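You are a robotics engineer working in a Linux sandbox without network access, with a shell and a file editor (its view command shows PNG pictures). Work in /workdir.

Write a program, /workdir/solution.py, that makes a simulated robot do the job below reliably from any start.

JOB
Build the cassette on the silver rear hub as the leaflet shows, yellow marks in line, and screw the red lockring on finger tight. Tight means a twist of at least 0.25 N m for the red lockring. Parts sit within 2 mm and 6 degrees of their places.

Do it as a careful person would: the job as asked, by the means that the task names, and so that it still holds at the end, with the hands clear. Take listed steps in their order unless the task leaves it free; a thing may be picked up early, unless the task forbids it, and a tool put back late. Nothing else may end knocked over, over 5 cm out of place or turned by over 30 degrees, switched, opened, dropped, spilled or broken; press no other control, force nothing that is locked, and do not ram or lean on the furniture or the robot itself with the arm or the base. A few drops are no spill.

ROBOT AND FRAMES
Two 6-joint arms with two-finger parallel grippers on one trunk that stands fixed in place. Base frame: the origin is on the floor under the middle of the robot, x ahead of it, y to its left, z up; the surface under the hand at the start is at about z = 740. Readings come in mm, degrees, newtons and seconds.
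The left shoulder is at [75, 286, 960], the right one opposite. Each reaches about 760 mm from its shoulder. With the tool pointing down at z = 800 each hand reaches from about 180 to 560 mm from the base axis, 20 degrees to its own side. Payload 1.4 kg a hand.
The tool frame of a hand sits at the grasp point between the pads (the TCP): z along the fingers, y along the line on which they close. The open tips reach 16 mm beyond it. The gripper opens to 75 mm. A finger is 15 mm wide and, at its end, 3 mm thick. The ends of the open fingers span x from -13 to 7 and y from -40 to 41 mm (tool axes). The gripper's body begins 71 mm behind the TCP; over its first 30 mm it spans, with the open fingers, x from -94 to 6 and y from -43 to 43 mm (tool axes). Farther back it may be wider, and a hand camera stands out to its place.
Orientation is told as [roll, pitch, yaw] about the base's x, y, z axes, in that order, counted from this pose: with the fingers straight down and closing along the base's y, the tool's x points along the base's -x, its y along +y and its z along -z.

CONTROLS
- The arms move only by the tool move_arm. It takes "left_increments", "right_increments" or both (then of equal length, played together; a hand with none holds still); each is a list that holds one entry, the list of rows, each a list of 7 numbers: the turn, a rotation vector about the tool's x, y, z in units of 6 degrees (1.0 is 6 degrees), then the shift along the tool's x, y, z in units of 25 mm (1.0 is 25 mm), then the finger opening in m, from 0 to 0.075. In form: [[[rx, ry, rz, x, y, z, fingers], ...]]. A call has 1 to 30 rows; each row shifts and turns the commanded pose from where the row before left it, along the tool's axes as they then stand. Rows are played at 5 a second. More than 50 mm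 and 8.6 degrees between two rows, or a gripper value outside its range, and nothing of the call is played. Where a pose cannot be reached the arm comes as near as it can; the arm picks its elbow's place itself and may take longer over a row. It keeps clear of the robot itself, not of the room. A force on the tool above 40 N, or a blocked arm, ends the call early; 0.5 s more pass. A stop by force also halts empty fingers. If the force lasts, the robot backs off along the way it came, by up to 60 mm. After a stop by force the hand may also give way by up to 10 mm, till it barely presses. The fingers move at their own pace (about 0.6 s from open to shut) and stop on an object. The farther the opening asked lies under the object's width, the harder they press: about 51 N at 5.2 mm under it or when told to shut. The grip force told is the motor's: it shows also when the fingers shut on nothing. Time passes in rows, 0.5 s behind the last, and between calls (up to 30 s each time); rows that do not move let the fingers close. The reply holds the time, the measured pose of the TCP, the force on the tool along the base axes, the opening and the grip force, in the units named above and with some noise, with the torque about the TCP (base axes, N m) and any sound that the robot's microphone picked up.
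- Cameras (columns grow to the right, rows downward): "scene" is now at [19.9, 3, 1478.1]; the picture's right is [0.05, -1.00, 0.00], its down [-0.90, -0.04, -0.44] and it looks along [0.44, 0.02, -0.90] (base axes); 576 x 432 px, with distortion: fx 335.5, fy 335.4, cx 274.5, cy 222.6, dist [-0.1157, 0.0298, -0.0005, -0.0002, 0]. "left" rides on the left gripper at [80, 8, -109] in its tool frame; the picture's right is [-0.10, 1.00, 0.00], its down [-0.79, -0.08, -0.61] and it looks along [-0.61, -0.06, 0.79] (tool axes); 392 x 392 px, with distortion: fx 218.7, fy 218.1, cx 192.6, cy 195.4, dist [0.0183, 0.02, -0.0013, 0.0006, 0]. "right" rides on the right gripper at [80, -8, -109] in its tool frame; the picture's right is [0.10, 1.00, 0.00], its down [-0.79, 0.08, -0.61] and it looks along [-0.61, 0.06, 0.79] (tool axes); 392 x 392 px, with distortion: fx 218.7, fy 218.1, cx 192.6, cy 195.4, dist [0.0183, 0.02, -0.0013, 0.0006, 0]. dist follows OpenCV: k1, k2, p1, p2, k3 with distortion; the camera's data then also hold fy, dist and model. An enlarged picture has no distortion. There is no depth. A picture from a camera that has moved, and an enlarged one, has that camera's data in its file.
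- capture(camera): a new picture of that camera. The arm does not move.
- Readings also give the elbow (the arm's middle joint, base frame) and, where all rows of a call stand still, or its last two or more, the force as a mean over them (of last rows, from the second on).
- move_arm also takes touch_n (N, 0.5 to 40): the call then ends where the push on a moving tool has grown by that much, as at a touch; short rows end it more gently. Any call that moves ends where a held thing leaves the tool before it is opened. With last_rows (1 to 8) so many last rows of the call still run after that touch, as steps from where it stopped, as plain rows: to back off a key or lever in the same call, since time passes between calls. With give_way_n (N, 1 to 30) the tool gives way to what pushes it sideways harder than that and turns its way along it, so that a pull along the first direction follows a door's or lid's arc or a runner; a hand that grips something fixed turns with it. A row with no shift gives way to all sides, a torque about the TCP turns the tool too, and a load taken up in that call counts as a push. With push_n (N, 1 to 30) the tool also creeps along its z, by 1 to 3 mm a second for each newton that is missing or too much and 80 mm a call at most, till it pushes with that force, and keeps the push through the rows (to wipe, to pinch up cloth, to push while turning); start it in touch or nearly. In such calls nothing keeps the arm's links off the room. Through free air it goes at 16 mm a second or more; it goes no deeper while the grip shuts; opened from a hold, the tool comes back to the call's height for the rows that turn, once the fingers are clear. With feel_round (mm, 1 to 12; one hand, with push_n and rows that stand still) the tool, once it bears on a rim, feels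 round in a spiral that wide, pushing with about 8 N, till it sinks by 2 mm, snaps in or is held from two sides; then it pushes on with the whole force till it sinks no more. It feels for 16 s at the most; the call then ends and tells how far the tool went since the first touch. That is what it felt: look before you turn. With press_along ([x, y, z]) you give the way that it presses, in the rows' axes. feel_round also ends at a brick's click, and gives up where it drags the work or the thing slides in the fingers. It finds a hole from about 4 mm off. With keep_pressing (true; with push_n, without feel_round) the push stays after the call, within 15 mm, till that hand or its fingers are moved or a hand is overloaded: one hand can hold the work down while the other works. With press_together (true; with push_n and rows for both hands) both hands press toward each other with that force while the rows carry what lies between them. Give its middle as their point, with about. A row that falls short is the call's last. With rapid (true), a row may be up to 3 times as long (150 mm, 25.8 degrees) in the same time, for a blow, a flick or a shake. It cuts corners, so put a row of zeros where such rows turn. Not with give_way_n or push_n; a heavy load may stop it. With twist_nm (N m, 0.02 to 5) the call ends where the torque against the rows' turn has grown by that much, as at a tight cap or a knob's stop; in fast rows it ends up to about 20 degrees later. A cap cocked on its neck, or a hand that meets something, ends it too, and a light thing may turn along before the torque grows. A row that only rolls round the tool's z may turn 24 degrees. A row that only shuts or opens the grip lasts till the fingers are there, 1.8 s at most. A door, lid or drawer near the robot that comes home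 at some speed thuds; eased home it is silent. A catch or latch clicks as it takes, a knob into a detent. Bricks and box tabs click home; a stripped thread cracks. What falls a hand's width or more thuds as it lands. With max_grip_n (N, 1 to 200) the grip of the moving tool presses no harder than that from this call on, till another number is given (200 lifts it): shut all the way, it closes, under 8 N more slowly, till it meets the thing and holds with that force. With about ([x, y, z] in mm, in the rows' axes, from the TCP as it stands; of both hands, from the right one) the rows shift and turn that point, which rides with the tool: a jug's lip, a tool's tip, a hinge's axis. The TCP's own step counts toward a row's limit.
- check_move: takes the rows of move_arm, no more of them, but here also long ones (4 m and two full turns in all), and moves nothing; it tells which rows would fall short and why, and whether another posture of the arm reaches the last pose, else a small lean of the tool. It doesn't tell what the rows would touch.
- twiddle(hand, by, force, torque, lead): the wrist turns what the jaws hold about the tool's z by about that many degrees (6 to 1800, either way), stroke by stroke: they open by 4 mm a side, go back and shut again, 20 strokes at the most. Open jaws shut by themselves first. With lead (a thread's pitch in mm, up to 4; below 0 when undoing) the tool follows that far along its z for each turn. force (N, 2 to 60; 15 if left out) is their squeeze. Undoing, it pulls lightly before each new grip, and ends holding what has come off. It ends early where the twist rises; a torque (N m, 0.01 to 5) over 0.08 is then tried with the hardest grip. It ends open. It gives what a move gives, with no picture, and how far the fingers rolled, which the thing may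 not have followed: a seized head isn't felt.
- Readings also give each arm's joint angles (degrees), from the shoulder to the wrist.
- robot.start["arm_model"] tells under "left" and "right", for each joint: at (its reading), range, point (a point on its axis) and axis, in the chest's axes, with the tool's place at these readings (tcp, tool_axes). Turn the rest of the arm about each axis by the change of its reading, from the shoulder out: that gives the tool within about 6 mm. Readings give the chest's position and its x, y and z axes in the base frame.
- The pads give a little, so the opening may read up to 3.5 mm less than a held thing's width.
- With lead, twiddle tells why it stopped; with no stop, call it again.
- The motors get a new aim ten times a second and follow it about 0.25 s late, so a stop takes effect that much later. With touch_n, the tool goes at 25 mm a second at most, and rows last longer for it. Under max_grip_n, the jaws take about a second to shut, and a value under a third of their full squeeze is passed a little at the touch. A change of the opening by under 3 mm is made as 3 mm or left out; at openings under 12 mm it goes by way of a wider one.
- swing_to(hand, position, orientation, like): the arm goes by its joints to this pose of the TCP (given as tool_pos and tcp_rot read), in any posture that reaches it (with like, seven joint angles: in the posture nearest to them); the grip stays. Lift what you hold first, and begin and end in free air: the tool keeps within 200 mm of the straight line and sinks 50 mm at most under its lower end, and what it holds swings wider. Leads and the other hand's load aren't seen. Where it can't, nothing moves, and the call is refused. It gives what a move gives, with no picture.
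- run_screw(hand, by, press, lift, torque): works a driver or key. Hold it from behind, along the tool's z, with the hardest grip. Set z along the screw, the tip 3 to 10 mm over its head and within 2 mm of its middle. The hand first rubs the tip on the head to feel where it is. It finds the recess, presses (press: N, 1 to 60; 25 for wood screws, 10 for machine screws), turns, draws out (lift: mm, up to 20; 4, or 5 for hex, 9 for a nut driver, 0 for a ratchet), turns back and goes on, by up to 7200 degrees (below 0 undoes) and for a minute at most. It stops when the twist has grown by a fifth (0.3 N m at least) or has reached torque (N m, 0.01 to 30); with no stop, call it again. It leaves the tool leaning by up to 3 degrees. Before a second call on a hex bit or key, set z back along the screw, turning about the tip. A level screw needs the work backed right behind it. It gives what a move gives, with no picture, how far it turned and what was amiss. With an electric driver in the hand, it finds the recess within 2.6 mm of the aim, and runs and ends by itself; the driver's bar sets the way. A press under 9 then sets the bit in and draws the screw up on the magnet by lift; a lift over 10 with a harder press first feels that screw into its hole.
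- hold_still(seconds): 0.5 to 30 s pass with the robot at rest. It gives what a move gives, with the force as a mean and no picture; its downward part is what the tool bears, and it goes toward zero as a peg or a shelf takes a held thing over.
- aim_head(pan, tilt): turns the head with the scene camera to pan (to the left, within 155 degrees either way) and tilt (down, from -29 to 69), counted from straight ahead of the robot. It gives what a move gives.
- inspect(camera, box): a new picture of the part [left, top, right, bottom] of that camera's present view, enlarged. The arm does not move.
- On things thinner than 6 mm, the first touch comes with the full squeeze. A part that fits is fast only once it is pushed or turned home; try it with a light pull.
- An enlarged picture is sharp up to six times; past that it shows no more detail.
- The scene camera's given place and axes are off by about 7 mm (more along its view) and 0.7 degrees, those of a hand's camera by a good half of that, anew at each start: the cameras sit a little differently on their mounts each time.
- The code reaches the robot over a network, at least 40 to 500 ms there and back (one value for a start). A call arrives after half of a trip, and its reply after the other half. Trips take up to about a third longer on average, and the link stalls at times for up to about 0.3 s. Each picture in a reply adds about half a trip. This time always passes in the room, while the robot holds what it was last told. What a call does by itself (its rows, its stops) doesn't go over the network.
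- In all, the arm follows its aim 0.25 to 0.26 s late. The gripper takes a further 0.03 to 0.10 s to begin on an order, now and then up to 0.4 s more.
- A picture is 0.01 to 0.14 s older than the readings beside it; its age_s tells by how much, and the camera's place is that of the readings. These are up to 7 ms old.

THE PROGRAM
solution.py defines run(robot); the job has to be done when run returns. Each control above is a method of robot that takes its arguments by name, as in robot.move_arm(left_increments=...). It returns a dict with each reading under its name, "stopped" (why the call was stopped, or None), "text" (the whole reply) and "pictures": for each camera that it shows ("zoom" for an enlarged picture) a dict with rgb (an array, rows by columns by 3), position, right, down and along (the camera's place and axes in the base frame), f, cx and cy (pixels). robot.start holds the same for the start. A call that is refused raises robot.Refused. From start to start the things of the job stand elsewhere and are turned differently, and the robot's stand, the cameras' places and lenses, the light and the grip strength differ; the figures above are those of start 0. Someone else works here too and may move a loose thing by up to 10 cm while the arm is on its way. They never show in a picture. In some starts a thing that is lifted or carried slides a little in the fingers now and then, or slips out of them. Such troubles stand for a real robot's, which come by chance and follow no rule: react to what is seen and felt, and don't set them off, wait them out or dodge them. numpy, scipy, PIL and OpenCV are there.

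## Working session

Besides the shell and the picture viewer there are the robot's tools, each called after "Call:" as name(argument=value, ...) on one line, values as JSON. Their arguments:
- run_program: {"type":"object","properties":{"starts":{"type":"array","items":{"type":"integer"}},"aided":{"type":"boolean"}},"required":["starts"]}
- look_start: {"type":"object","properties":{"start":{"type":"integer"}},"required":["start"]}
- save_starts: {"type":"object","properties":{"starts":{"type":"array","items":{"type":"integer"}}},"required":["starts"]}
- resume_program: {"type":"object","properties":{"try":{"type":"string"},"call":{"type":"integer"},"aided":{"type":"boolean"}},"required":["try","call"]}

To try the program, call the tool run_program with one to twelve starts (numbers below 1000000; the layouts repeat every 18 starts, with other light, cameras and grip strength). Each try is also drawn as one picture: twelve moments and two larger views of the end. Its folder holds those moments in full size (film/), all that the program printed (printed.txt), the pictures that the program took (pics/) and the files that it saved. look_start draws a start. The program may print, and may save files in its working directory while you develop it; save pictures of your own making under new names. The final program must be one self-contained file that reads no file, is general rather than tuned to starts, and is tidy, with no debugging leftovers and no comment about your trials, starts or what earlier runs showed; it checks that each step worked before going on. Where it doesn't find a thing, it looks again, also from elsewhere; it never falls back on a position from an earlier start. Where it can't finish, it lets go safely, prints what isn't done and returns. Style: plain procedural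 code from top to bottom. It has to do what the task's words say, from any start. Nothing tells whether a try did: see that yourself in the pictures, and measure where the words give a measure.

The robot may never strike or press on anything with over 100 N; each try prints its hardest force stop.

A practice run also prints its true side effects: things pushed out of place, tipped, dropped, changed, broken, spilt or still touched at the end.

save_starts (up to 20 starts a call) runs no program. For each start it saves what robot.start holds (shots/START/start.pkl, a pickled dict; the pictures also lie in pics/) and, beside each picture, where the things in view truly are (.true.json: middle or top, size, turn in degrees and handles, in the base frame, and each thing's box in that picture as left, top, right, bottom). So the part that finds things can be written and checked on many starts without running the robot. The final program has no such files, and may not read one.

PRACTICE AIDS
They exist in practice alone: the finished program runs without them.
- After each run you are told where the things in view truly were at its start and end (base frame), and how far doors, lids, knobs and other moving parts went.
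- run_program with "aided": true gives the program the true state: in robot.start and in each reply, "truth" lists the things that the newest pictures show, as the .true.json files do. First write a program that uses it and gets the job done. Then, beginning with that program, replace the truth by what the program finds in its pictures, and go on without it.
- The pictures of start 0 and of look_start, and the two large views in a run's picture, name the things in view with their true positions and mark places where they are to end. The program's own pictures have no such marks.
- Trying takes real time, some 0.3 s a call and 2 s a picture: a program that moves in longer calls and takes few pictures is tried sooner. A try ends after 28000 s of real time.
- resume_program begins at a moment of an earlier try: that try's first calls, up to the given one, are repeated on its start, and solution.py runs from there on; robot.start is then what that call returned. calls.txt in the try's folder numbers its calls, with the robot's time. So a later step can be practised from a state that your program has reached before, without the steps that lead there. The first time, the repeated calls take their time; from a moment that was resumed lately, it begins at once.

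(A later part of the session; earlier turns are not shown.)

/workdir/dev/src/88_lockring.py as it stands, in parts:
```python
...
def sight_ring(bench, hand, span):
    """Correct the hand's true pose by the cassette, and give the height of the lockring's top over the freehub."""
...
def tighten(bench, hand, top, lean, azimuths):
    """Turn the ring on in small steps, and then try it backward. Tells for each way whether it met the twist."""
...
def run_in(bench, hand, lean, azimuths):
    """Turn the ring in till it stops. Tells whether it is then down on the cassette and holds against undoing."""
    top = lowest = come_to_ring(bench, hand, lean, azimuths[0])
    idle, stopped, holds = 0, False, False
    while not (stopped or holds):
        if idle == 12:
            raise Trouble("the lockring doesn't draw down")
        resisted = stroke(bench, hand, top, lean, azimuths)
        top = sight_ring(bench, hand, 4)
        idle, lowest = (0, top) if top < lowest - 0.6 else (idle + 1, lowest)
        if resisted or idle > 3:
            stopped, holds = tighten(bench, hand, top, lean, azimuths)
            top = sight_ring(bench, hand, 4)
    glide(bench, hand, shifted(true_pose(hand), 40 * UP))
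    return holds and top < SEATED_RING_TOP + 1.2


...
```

```bash
cd /workdir; python3 - <<'E'
p='dev/src/88_lockring.py'
t=open(p).read()
t=t.replace("""    idle, stopped, holds = 0, False, False
    while not (stopped or holds):
""","""    idle, stops, holds = 0, 0, False
    while stops < 2 and not holds:
""")
t=t.replace("""            stopped, holds = tighten(bench, hand, top, lean, azimuths)
            top = sight_ring(bench, hand, 4)
""","""            stopped, holds = tighten(bench, hand, top, lean, azimuths)
            top, stops = sight_ring(bench, hand, 4), stops + stopped
""")
open(p,'w').write(t)
E
python3 dev/final.py; python3 dev/lint.py solution.py; grep -n -E "note\(|checkpoint|truth|open\(|# note|imwrite|\.save" solution.py; sed -n 1,540p solution.py
```

```text
2315 lines
unused local finger_outline {'eye'}
unused local pick {None}
unused local come_to_fallen {None}
unused local take_fallen {None}
unused local retrieve {None}
unused ['run']
from contextlib import suppress
from functools import cache
from itertools import product
from types import SimpleNamespace

import cv2
import numpy as np
from scipy.signal import fftconvolve
from scipy.spatial.transform import Rotation

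# ---------------------------------------------------------------- geometry
# Lengths are in mm and angles in degrees. A pose is a pair (position, axes).

UP = np.array([0.0, 0.0, 1.0])
HAND_DOWN = np.diag([-1.0, 1.0, -1.0])
SIDE = {"left": 1, "right": -1}
OTHER = {"left": "right", "right": "left"}


class Trouble(Exception):
    """A step that could not be completed."""


def turn(vector):
    return Rotation.from_rotvec(np.asarray(vector, float), degrees=True).as_matrix()


def turn_vector(axes):
    return Rotation.from_matrix(axes).as_rotvec(degrees=True)


def about(axis, angle):
    c, s = np.cos(np.radians(angle)), np.sin(np.radians(angle))
    i, j = {"x": (1, 2), "y": (2, 0), "z": (0, 1)}[axis]
    axes = np.eye(3)
    axes[i, i], axes[i, j], axes[j, i], axes[j, j] = c, -s, s, c
    return axes


def norm(vector):
    return float(np.linalg.norm(vector))


def unit(vector):
    return vector / np.linalg.norm(vector, axis=-1, keepdims=True)


def wrap(angle):
    return (angle + 180) % 360 - 180


def bearing(vector):
    return float(np.degrees(np.arctan2(vector[1], vector[0])))


def polar(radius, angle, z=0.0):
    angle = np.radians(angle)
    return np.stack(np.broadcast_arrays(radius * np.cos(angle), radius * np.sin(angle), z), -1).astype(float)


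def compose(a, b):
    return a[0] + a[1] @ b[0], a[1] @ b[1]


def inverse(a):
    return -a[1].T @ a[0], a[1].T


def relative(a, b):
    """Pose b in the frame of pose a."""
    return compose(inverse(a), b)


def difference(a, b):
    """The shift and the turn that lead from pose b to pose a."""
    return np.r_[a[0] - b[0], turn_vector(a[1] @ b[1].T)]


def shifted(pose, shift):
    return pose[0] + shift, pose[1]


def between(a, b, share):
    return a[0] + (b[0] - a[0]) * share, turn(turn_vector(b[1] @ a[1].T) * share) @ a[1]


def levelling(axes):
    """The least rotation that stands the z of these axes upright."""
    axis = np.cross(axes[:, 2], UP)
    return turn(axis / max(norm(axis), 1e-9) * tilt_of(axes))


def tilt_of(axes):
    return float(np.degrees(np.arccos(np.clip(axes[2, 2], -1, 1))))


def heading(axes):
    return bearing((levelling(axes) @ axes)[:, 0])


# ---------------------------------------------------------------- fitting outlines to pictures
# A view is a picture with its camera's pose (columns: right, down, along).
# An outline is a function of the eye's place in a thing's own frame. It gives rows of
# edge point (3), edge direction (3), weight (1) for the edges that can be seen from there.


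def camera_pose(picture):
    axes = np.column_stack([picture["right"], picture["down"], picture["along"]])
    return np.array(picture["position"], float), Rotation.from_matrix(axes).as_matrix()


def make_view(picture, pose):
    return {"pose": pose, "f": np.array([picture["f"], picture.get("fy", picture["f"])]),
            "centre": np.array([picture["cx"], picture["cy"]]), "dist": picture.get("dist"),
            "image": np.asarray(picture["rgb"], np.float32), "hidden": None}


def project(view, points):
    local = (points - view["pose"][0]) @ view["pose"][1]
    flat = local[..., :2] / np.maximum(local[..., 2:], 1.0)
    if view["dist"] is not None:
        r2 = np.minimum((flat ** 2).sum(-1, keepdims=True), 2.0)
        flat = flat * (1 + view["dist"][0] * r2 + view["dist"][1] * r2 ** 2)
    return flat * view["f"] + view["centre"]


def in_picture(view, pixels, margin):
    size = np.array(view["image"].shape[1::-1]) - 1
    return ((pixels >= margin) & (pixels <= size - margin)).all(-1)


def sample(image, pixels):
    pixels = pixels.astype(np.float32)
    return cv2.remap(image, pixels[..., 0], pixels[..., 1], cv2.INTER_LINEAR, borderMode=cv2.BORDER_REPLICATE)


def colours(view, pose, points):
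    """The colours seen at points that are given in the frame of pose."""
    pixels = project(view, points @ pose[1].T + pose[0])
    return sample(view["image"], pixels.reshape(-1, pixels.shape[-2], 2)).reshape(*points.shape[:-1], 3)


def projected_edges(view, outline, pose):
    """World points, pixels, image normals and weights of the outline's edges within the picture."""
    edges = outline((view["pose"][0] - pose[0]) @ pose[1])
    points = edges[:, :3] @ pose[1].T + pose[0]
    pixels = project(view, points)
    along = project(view, points + 0.01 * edges[:, 3:6] @ pose[1].T) - pixels
    normals = unit(along[:, ::-1] * [1, -1] + 1e-12)
    keep = in_picture(view, pixels, 3) & (edges[:, 6] > 0)
    if view["hidden"]:
        keep &= ~view["hidden"](points)
    return points[keep], pixels[keep], normals[keep], edges[keep, 6]


def hiding(view, tests):
    """The view with these further tests for points that are hidden in it."""
    return {**view, "hidden": lambda points: np.any([test(points) for test in [view["hidden"], *tests]], axis=0)}


def visible_share(view, outline, pose):
    return projected_edges(view, outline, pose)[3].sum() / outline((view["pose"][0] - pose[0]) @ pose[1])[:, 6].sum()


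def facing(eye, pose):
    """How squarely the eye looks at the top face of a thing: 1 from straight above, 0 edge on."""
    return float(unit(eye - pose[0]) @ pose[1][:, 2])


def nearest_edges(view, pixels, normals, reach):
    """Distance along each normal to the clearest edge nearby, and how sure that edge is (0 to 1)."""
    steps = np.arange(-reach - 2.5, reach + 2.6, 0.5)
    line = pixels[:, None] + steps[:, None] * normals[:, None]
    side = normals[:, None, ::-1] * [1, -1]
    profile = sum(sample(view["image"], line + k * side) for k in (-1, 0, 1)) / 3
    kernel = np.arange(-4, 5) * np.exp(-0.5 * (np.arange(-4, 5) / 1.6) ** 2)
    slope = cv2.filter2D(profile, -1, (kernel / (kernel @ np.arange(-2, 2.1, 0.5)))[None])
    slope = np.linalg.norm(slope, axis=2) / np.sqrt(1.0 + profile.mean(2) / 40)
    left, middle, right = slope[:, 3:-5], slope[:, 4:-4], slope[:, 5:-3]
    peaks = np.where((middle >= left) & (middle > right), middle, 0)
    best = (np.sqrt(peaks) * np.exp(-0.5 * (steps[4:-4] / reach) ** 2)).argmax(1)
    rows = np.arange(len(best))
    a, b, c = left[rows, best], middle[rows, best], right[rows, best]
    offset = steps[4:-4][best] + 0.25 * np.clip((a - c) / np.minimum(a - 2 * b + c, -1e-6), -2, 2)
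    return offset, np.clip((peaks[rows, best] - 1.2) / 3.0, 0, 1)


def refine(views, outline, pose, slack, reaches=(6, 4, 2.5, 1.5), anchor=None):
    """Fit a pose to the edges in the views. Slack is how far it may lie from anchor, along
    and about the anchor's axes. Gives the pose and the share of the outline that was matched."""
    anchor = anchor or pose
    frame = np.kron(np.eye(2), anchor[1].T)
    stiffness = frame.T @ np.diag(1.0 / np.asarray(slack, float) ** 2) @ frame
    share = 0.0
    for reach in reaches:
        blocks = []
        for view in views:
            points, pixels, normals, weights = projected_edges(view, outline, pose)
            if len(points) < 8:
                continue
            offsets, sure = nearest_edges(view, pixels, normals, reach)
            pull = np.column_stack([((project(view, points + step) - pixels) * normals).sum(1) * 100
                                    for step in np.eye(3) * 0.01])
            blocks.append(np.column_stack([pull, np.radians(np.cross(points - pose[0], pull)), offsets, sure, weights]))
        if not blocks:
            return pose, 0.0
        blocks = np.vstack(blocks)
        slopes, offsets, sure, weights = blocks[:, :6], blocks[:, 6], blocks[:, 7], blocks[:, 8]
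        away = difference(pose, anchor)
        step = np.zeros(6)
        for spread in np.geomspace(reach, max(reach / 5, 0.35), 6):
            trust = sure * weights / (1 + ((offsets - slopes @ step) / spread) ** 2) ** 1.5
            weighted = slopes.T * trust / (1 + spread) ** 2
            step = np.linalg.solve(weighted @ slopes + stiffness, weighted @ offsets - stiffness @ away)
        pose = pose[0] + step[:3], turn(step[3:]) @ pose[1]
        share = float((weights * sure * (np.abs(offsets - slopes @ step) < 0.8)).sum() / weights.sum())
    return pose, share


def edge_maps(view):
    """Half-size maps of edge strength for twelve edge directions."""
    if "edge maps" not in view:
        image = cv2.GaussianBlur(view["image"], (0, 0), 1.0)
        scale = 8 * np.sqrt(1.0 + image.mean(2, keepdims=True) / 40)
        dx, dy = cv2.Sobel(image, -1, 1, 0) / scale, cv2.Sobel(image, -1, 0, 1) / scale
        xx, xy, yy = (dx * dx).sum(2), (dx * dy).sum(2), (dy * dy).sum(2)
        total = xx + yy + 1e-6
        maps = []
        for c, s, _ in polar(1, np.arange(0, 180, 15)):
            part = (c * c * xx + 2 * c * s * xy + s * s * yy) / total
            strength = (part ** 4 * total / (total + 6.0)).astype(np.float32)
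            maps.append(cv2.GaussianBlur(strength, (0, 0), 1.2)[::2, ::2])
        view["edge maps"] = np.array(maps)
    return view["edge maps"]


def direction_bins(normals):
    return np.round(np.arctan2(normals[:, 1], normals[:, 0]) / np.radians(15)).astype(int) % 12


def search(view, outline, guesses, span, keep=4):
    """Slide each guessed pose across the line of sight by up to span; give the best few."""
    eye = view["pose"][0]
    if not guesses:
        return []
    depth = (guesses[0][0] - eye) @ view["pose"][1][:, 2]
    reach = int(span * view["f"][0] / depth / 2) + 1
    maps = np.pad(edge_maps(view), ((0, 0), (reach, reach), (reach, reach)))
    found = []
    for pose in guesses:
        _, pixels, normals, weights = projected_edges(view, outline, pose)
        if len(pixels) < 8:
            continue
        picks = np.linspace(0, len(pixels) - 1, min(len(pixels), 200)).astype(int)
        bins, cells = direction_bins(normals), np.round(pixels / 2).astype(int)
        score = sum(weights[i] * maps[bins[i], cells[i, 1]:cells[i, 1] + 2 * reach + 1,
                                      cells[i, 0]:cells[i, 0] + 2 * reach + 1] for i in picks)
        row, column = np.unravel_index(score.argmax(), score.shape)
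        sight = (pose[0] - eye) @ view["pose"][1]
        moved = sight + np.r_[2 * (np.array([column, row]) - reach) * sight[2] / view["f"], 0]
        swing = turn(view["pose"][1] @ np.degrees(np.cross(unit(sight), unit(moved))))
        found.append((score.max() / weights[picks].sum(), (eye + view["pose"][1] @ moved, swing @ pose[1])))
    return [pose for _, pose in sorted(found, key=lambda item: -item[0])[:keep]]


def triangulate(views, outline, pose, eye, span):
    """Slide the pose along the line of sight from eye to where all the views agree best."""
    shifts = np.arange(-span, span + 0.1, 0.3)[:, None] * unit(pose[0] - eye)
    score = np.zeros(len(shifts))
    for view in views:
        points, _, normals, weights = projected_edges(view, outline, pose)
        maps = edge_maps(view)
        cells = np.round(project(view, points + shifts[:, None]) / 2).astype(int).clip(0, np.array(maps.shape[:0:-1]) - 1)
        score += maps[direction_bins(normals), cells[..., 1], cells[..., 0]] @ weights
    return shifted(pose, shifts[score.argmax()])


def guesses_round(view, pose, depth, tilt, spin):
    """Poses spread along the line of sight, tipped toward the eye, and spun about their z."""
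    sight = unit(pose[0] - view["pose"][0])
    across = unit(np.cross(sight, pose[1][:, 2]))

    def spread(span, step):
        count = int(np.ceil(span / step - 0.5))
        return np.arange(-count, count + 1) * step

    distance = norm(pose[0] - view["pose"][0])
    return [(pose[0] + d * sight, turn(t * across) @ turn(r * sight) @ pose[1] @ about("z", s))
            for d in spread(depth, 0.03 * distance) for t in spread(tilt, 2.5)
            for r in spread(tilt, 4.0) for s in spread(spin, 3.5)]


def locate(views, outline, pose, slack, span, depth=0.0, tilt=0.0, spin=0.0):
    """Search for the outline near pose in each view, then fit it to all of them."""
    starts = [pose]
    for view in views:
        found = search(view, outline, guesses_round(view, pose, depth, tilt, spin), span)
        starts += [triangulate(views, outline, start, view["pose"][0], 1.5 * span) if views[1:] else start for start in found]
    fits = [refine(views, outline, start, slack, (6, 4, 4, 2.5, 1.5), pose) for start in starts]
    return max(fits, key=lambda fit: fit[1])


# ---------------------------------------------------------------- the shapes of the things
# A part's frame lies in the middle of its top face, with z up and x toward its yellow mark.
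# The hub's frame lies in the middle of the freehub's top rim, with x toward its yellow stripe.

SPROCKETS = (28, 24, 21, 19, 17, 15, 13, 11)
LIGHTENING_HOLES = {28: (38.25, 3.8), 24: (34.25, 3.9), 21: (31.2, 3.25), 19: (29.18, 2.1)}
LEAFLET_ORDER = [28] + [kind for teeth in SPROCKETS[1:-1] for kind in ("spacer", teeth)] + [11, "lockring"]
FREEHUB_LENGTH = 33.35
AXLE_HEIGHT = 8.2
STUB_HEIGHT = 3.8
RIBS = [(22.5, 7.3)] + [(middle, 9.8) for middle in range(60, 301, 40)] + [(337.5, 7.3)]


def name_of(kind):
    return f"{kind}-tooth sprocket" if kind in SPROCKETS else kind


def pitch_radius(teeth):
    return 6.35 / np.sin(np.pi / teeth)


def radius_of(kind):
    return {"spacer": 21.5, "lockring": 20.0}.get(kind) or pitch_radius(kind) + 2


def height_of(kind):
    return {"spacer": 2.85, "lockring": 10.0, 11: 4.8}.get(kind, 1.8)


def rim_height_of(kind):
    return {"spacer": 3.0, "lockring": 4.5}.get(kind, 1.8)


def pedestal_of(kind):
    """The radius and the height of the pedestal that such a part lies on, and the radius of the stub in its bore."""
    return {"spacer": (19.5, 21.8, 17.0), "lockring": (14.4, 11.5, 10.4)}.get(kind, (19.5, 19.6, 15.2))


def stack_top(stack):
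    """The height in the hub's frame that these parts reach on it."""
    return sum(height_of(kind) for kind in stack) - FREEHUB_LENGTH


def stack_levels(stack):
    return [(kind, stack_top(stack[:count + 1])) for count, kind in enumerate(stack)]


def segment(a, b, count, weight=1.0):
    a, b = np.asarray(a, float), np.asarray(b, float)
    points = a + (b - a) * (np.arange(count)[:, None] + 0.5) / count
    return np.column_stack([points, np.tile(unit(b - a), (count, 1)), np.full(count, weight)])


def arc(radius, z, count, weight=1.0, middle=0.0, half=180.0, centre=(0, 0, 0)):
    angles = middle + half * ((np.arange(count) + 0.5) * 2 / count - 1)
    return np.column_stack([polar(radius, angles, z) + centre, polar(1, angles + 90), np.full(count, weight)])


def behind_cylinder(points, eye, radius, top, bottom):
    """Which points are hidden from the eye by an upright cylinder round the z axis."""
    sight = eye - points
    rise = np.where(np.abs(sight[:, 2]) < 1e-6, 1e-6, sight[:, 2])
    ends = np.sort([(bottom - points[:, 2]) / rise, (top - points[:, 2]) / rise], axis=0).clip(0, 1)
    closest = -(points[:, :2] * sight[:, :2]).sum(1) / ((sight[:, :2] ** 2).sum(1) + 1e-9)
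    passing = points[:, :2] + sight[:, :2] * closest.clip(ends[0], ends[1])[:, None]
    return (ends[1] - ends[0] > 1e-3) & (np.linalg.norm(passing, axis=1) < radius)


def without(edges, hidden):
    return np.column_stack([edges[:, :6], edges[:, 6] * ~hidden])


@cache
def sprocket_outline(teeth):
    pitch, backward = 360 / teeth, [1, 1, 1, -1, -1, -1, 1]
    angles = 90 + pitch * (0.5 + np.arange(teeth)[:, None] + [-0.305, -0.075, 0.075, 0.305, 0.5])
    corners = polar(pitch_radius(teeth) - 2.8 / teeth + np.array([-2.43, 3.02, 3.02, -2.43, -3.63]), angles)
    if teeth == 11:
        corners[:, [0, 3]] += 0.25 * (corners[:, [1, 2]] - corners[:, [0, 3]])
    rim = [segment(tooth[a], tooth[a + 1], count) for tooth in corners for a, count in ((0, 3), (1, 1), (2, 3))]
    if teeth > 11:
        rim += [segment(tooth[3], tooth[4], 1) for tooth in corners]
        rim += [segment(tooth[4], after[0], 1) for tooth, after in zip(corners, np.roll(corners, -1, 0))]
    count = sum(len(rows) for rows in rim)
    if teeth in LIGHTENING_HOLES:
        circle, radius = LIGHTENING_HOLES[teeth]
        rim += [arc(radius, 0, 8, centre=polar(circle, angle)) * backward for angle in range(15, 360, 30)]
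    bore = [arc(16.2, 0, 2, 1.0, angle, 7) for angle in range(0, 360, 40)]
    bore += [arc(17.66, 0, 2, 1.0, angle, 7) for angle, _ in RIBS]
    rim = np.vstack(rim + [np.vstack(bore) * backward])
    outward = np.cross(rim[:, 3:6], UP)

    def outline(eye):
        facing = ((eye - rim[:, :3]) * outward).sum(1) > 0
        under = rim[:count][facing[:count]] - [0, 0, 1.8, 0, 0, 0, 0.4]
        return np.vstack([np.column_stack([rim[:, :6], np.where(facing, 0.5, 1.0)]), under])

    return outline


def ring_outline(outer, inner, thickness, depth):
    def outline(eye):
        near = bearing(eye)
        side = 1.0 if norm(eye[:2]) > 0.45 * eye[2] else 0.0
        return np.vstack([arc(outer, 0, 36, 1.0, near + 180, 90), arc(outer, 0, 36, 0.5, near, 90),
                          arc(outer, -thickness, 30, side, near, 75), arc(inner, 0, 30, 1.0, near, 90),
                          arc(inner, 0, 30, 0.5, near + 180, 90), arc(inner, -depth, 16, 0.5 * side, near + 180, 45)])

    return outline


def part_outline(kind):
    if kind == "spacer":
        return ring_outline(21.45, 17.6, 2.1, 2.2)
    if kind == "lockring":
        return ring_outline(19.68, 11.58, 4.4, 5.2)
    return sprocket_outline(kind)


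def pedestal_outline(kind):
    """An empty pedestal, in the frame of the part that belongs on it."""
    (radius, height, stub), seat = pedestal_of(kind), -height_of(kind)

    def outline(eye):
        near = bearing(eye)
        return np.vstack([arc(stub, seat + (3.5 if kind == "lockring" else 2.3), 24, 0.7, near, 90),
                          arc(radius, seat, 44, 1.0, near, 125), arc(radius, seat - height, 20, 1.0, near, 60)])

    return outline


def on_hub_outline(kind, height):
    """A part's outline without what the hub hides when the part's top face is at this height on it."""
    part = part_outline(kind)

    def outline(eye):
        edges = part(eye)
        hidden = behind_cylinder(edges[:, :3], eye, 18.2, -height, -height - FREEHUB_LENGTH)
        return without(edges, hidden | behind_cylinder(edges[:, :3], eye, 5.5, AXLE_HEIGHT - height, -height - 20))

    return outline


def hub_outline(stack):
    """The hub with these parts on it."""
    top = np.vstack([arc(4.06, 8.18, 20), arc(7.52, 2.26, 24), arc(14.58, 0, 40, 0.7), arc(15.47, 0, 40)]
                    + [arc(17.3, -0.9, 3, 1.0, middle, 0.8 * half) for middle, half in RIBS])
    stripe = np.vstack([segment(polar(15.47, a, 0), polar(15.47, a, -15.15), 6) for a in (-13.2, 13.2)]
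                       + [arc(15.47, -15.15, 5, 1.0, 0, 11)])
    flange = np.vstack([arc(29, -38, 60), arc(20.47, -33.6, 40)]
                       + [arc(1.1, -38, 5, 0.7, centre=polar(24.93, a)) for a in np.arange(16) * 22.5])
    sprockets = [(kind, level) for kind, level in stack_levels(stack) if kind in SPROCKETS]
    solids = [(4.9, 7.5, 0), (15.3, -0.2, -FREEHUB_LENGTH), (20.0, -33.8, -38)]
    solids += [(radius_of(kind) - 4, level - 0.4, level - 1.4) for kind, level in sprockets]
    solids += [(21.0, level - 0.2, level - 2.6) for kind, level in stack_levels(stack)[-2:] if kind == "spacer"]
    solids += [(20.0, level + 1, level - 10) for kind, level in stack_levels(stack) if kind == "lockring"]

    def outline(eye):
        edges = [top, arc(4.85, 7.44, 10, 0.5, bearing(eye) + 180, 70)] + [stripe] * (abs(bearing(eye)) < 40)
        edges = [] if "lockring" in stack else edges
        lower = [] if stack else [flange]
        for kind, level in sprockets:
            rows = sprocket_outline(kind)(eye - level * UP) + [0, 0, level, 0, 0, 0, 0]
            near = rows[:, :2] @ unit(eye[:2]) > -5
            rows[:, 6] *= np.where(near, 0.7, 0.3)
            lower.append(rows if kind == sprockets[-1][0] else rows[near & (np.hypot(*rows[:, :2].T) > radius_of(kind) - 7)][::2])
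        lower = np.vstack(lower)
        edges = np.vstack(edges + [lower[~behind_cylinder(lower[:, :3], eye, 17.5, 0, -FREEHUB_LENGTH)]])
        for solid in solids:
            edges = edges[~behind_cylinder(edges[:, :3], eye, *solid)]
        return edges

    return outline


def hidden_by_hand(tool, width, eye):
    """A test for the points that the fingers or the gripper's body hide from the eye."""
    eye = (eye - tool[0]) @ tool[1]

    def hidden(points):
        points = (points - tool[0]) @ tool[1]

        def crossing(axis, level):
            share = (level - points[:, axis]) / (eye[axis] - points[:, axis] + 1e-9)
            return (points + (eye - points) * np.where((share > -0.01) & (share < 1), share, 1e6)[:, None]).T

        x, y, _ = crossing(2, -62)
        found = (x > -94) & (x < 10) & (np.abs(y) < 46)
        for side, (beyond, tip) in product((1, -1), ((0, 17), (3, 17), (8, -12), (15, -28))):
            x, _, z = crossing(1, side * (width / 2 + beyond))
            found |= (z < tip) & (z > -65) & (x < 8) & (x > 0.9 * (z - 16) - 6)
        return found

    return hidden


def hidden_by_part(kind, pose, eye):
    """A test for the points that a part hides from the eye."""
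    eye = (eye - pose[0]) @ pose[1]

    def hidden(points):
        points = (points - pose[0]) @ pose[1]
        found = np.zeros(len(points), bool)
        for level in (0.5, -height_of(kind)):
            share = (level - points[:, 2]) / (eye[2] - points[:, 2])
            radius = np.linalg.norm((points + (eye - points) * share[:, None])[:, :2], axis=1)
            found |= (share > 0) & (radius < radius_of(kind) + 1) & (radius > (11 if kind == "lockring" else 16))
        return found

    return hidden


def hidden_by_post(post, eye):
    """A test for the points that an upright post (x, y, top, radius) hides from the eye."""
    foot = np.r_[post[:2], 0]
    return lambda points: behind_cylinder(points - foot, eye - foot, post[3], post[2] - 4, 0)


def finger_outline(eye):
    """The edges of the open fingers that the hand's own camera sees, in the tool's frame."""
    edges = []
    for side in (1, -1):
        ends = [((7, 40.33, 14.5), (7, 45.04, -12), 12, 1), ((7, 45.04, -12), (7, 52.3, -28), 12, 1),
                ((4.5, 37.5, 15.7), (-3.4, 37.5, 15.7), 6, 1), ((-4.4, 37.5, 15.7), (-23, 37.5, -6), 14, 1),
                ((7, 38.9, 15.6), (7, 39.3, 15.6), 2, 3)]
        edges += [segment(np.multiply(a, (1, side, 1)), np.multiply(b, (1, side, 1)), count, weight)
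                  for a, b, count, weight in ends]
    return np.vstack(edges)


# ---------------------------------------------------------------- the arms' geometry

JOINT_RANGE = np.array([[-148, 173], [-88, 118], [2, 175], [-88, 88], [2, 178], [-118, 118]], float)
UPPER_ARM, FOREARM, FOREARM_CRANK, WRIST_LINK = 264.0, 252.24, 13.761, 74.0
WRIST_TO_TCP = np.array([166.3, 0.0, -44.0])
WRIST_TO_TOOL = about("y", 90)
FULL_OPENING = 75.0
HAND, BODY, ARM, WRIST, UNLADEN = slice(46), slice(12, None), slice(42, None), slice(50, 51), slice(51)
```

```bash
cd /workdir; cp -r dev/src dev/src_v12; cp solution.py dev/solution_074.py; md5sum solution.py
```

```text
101ae02669f500eedb739ff954c1ebc0  solution.py
```

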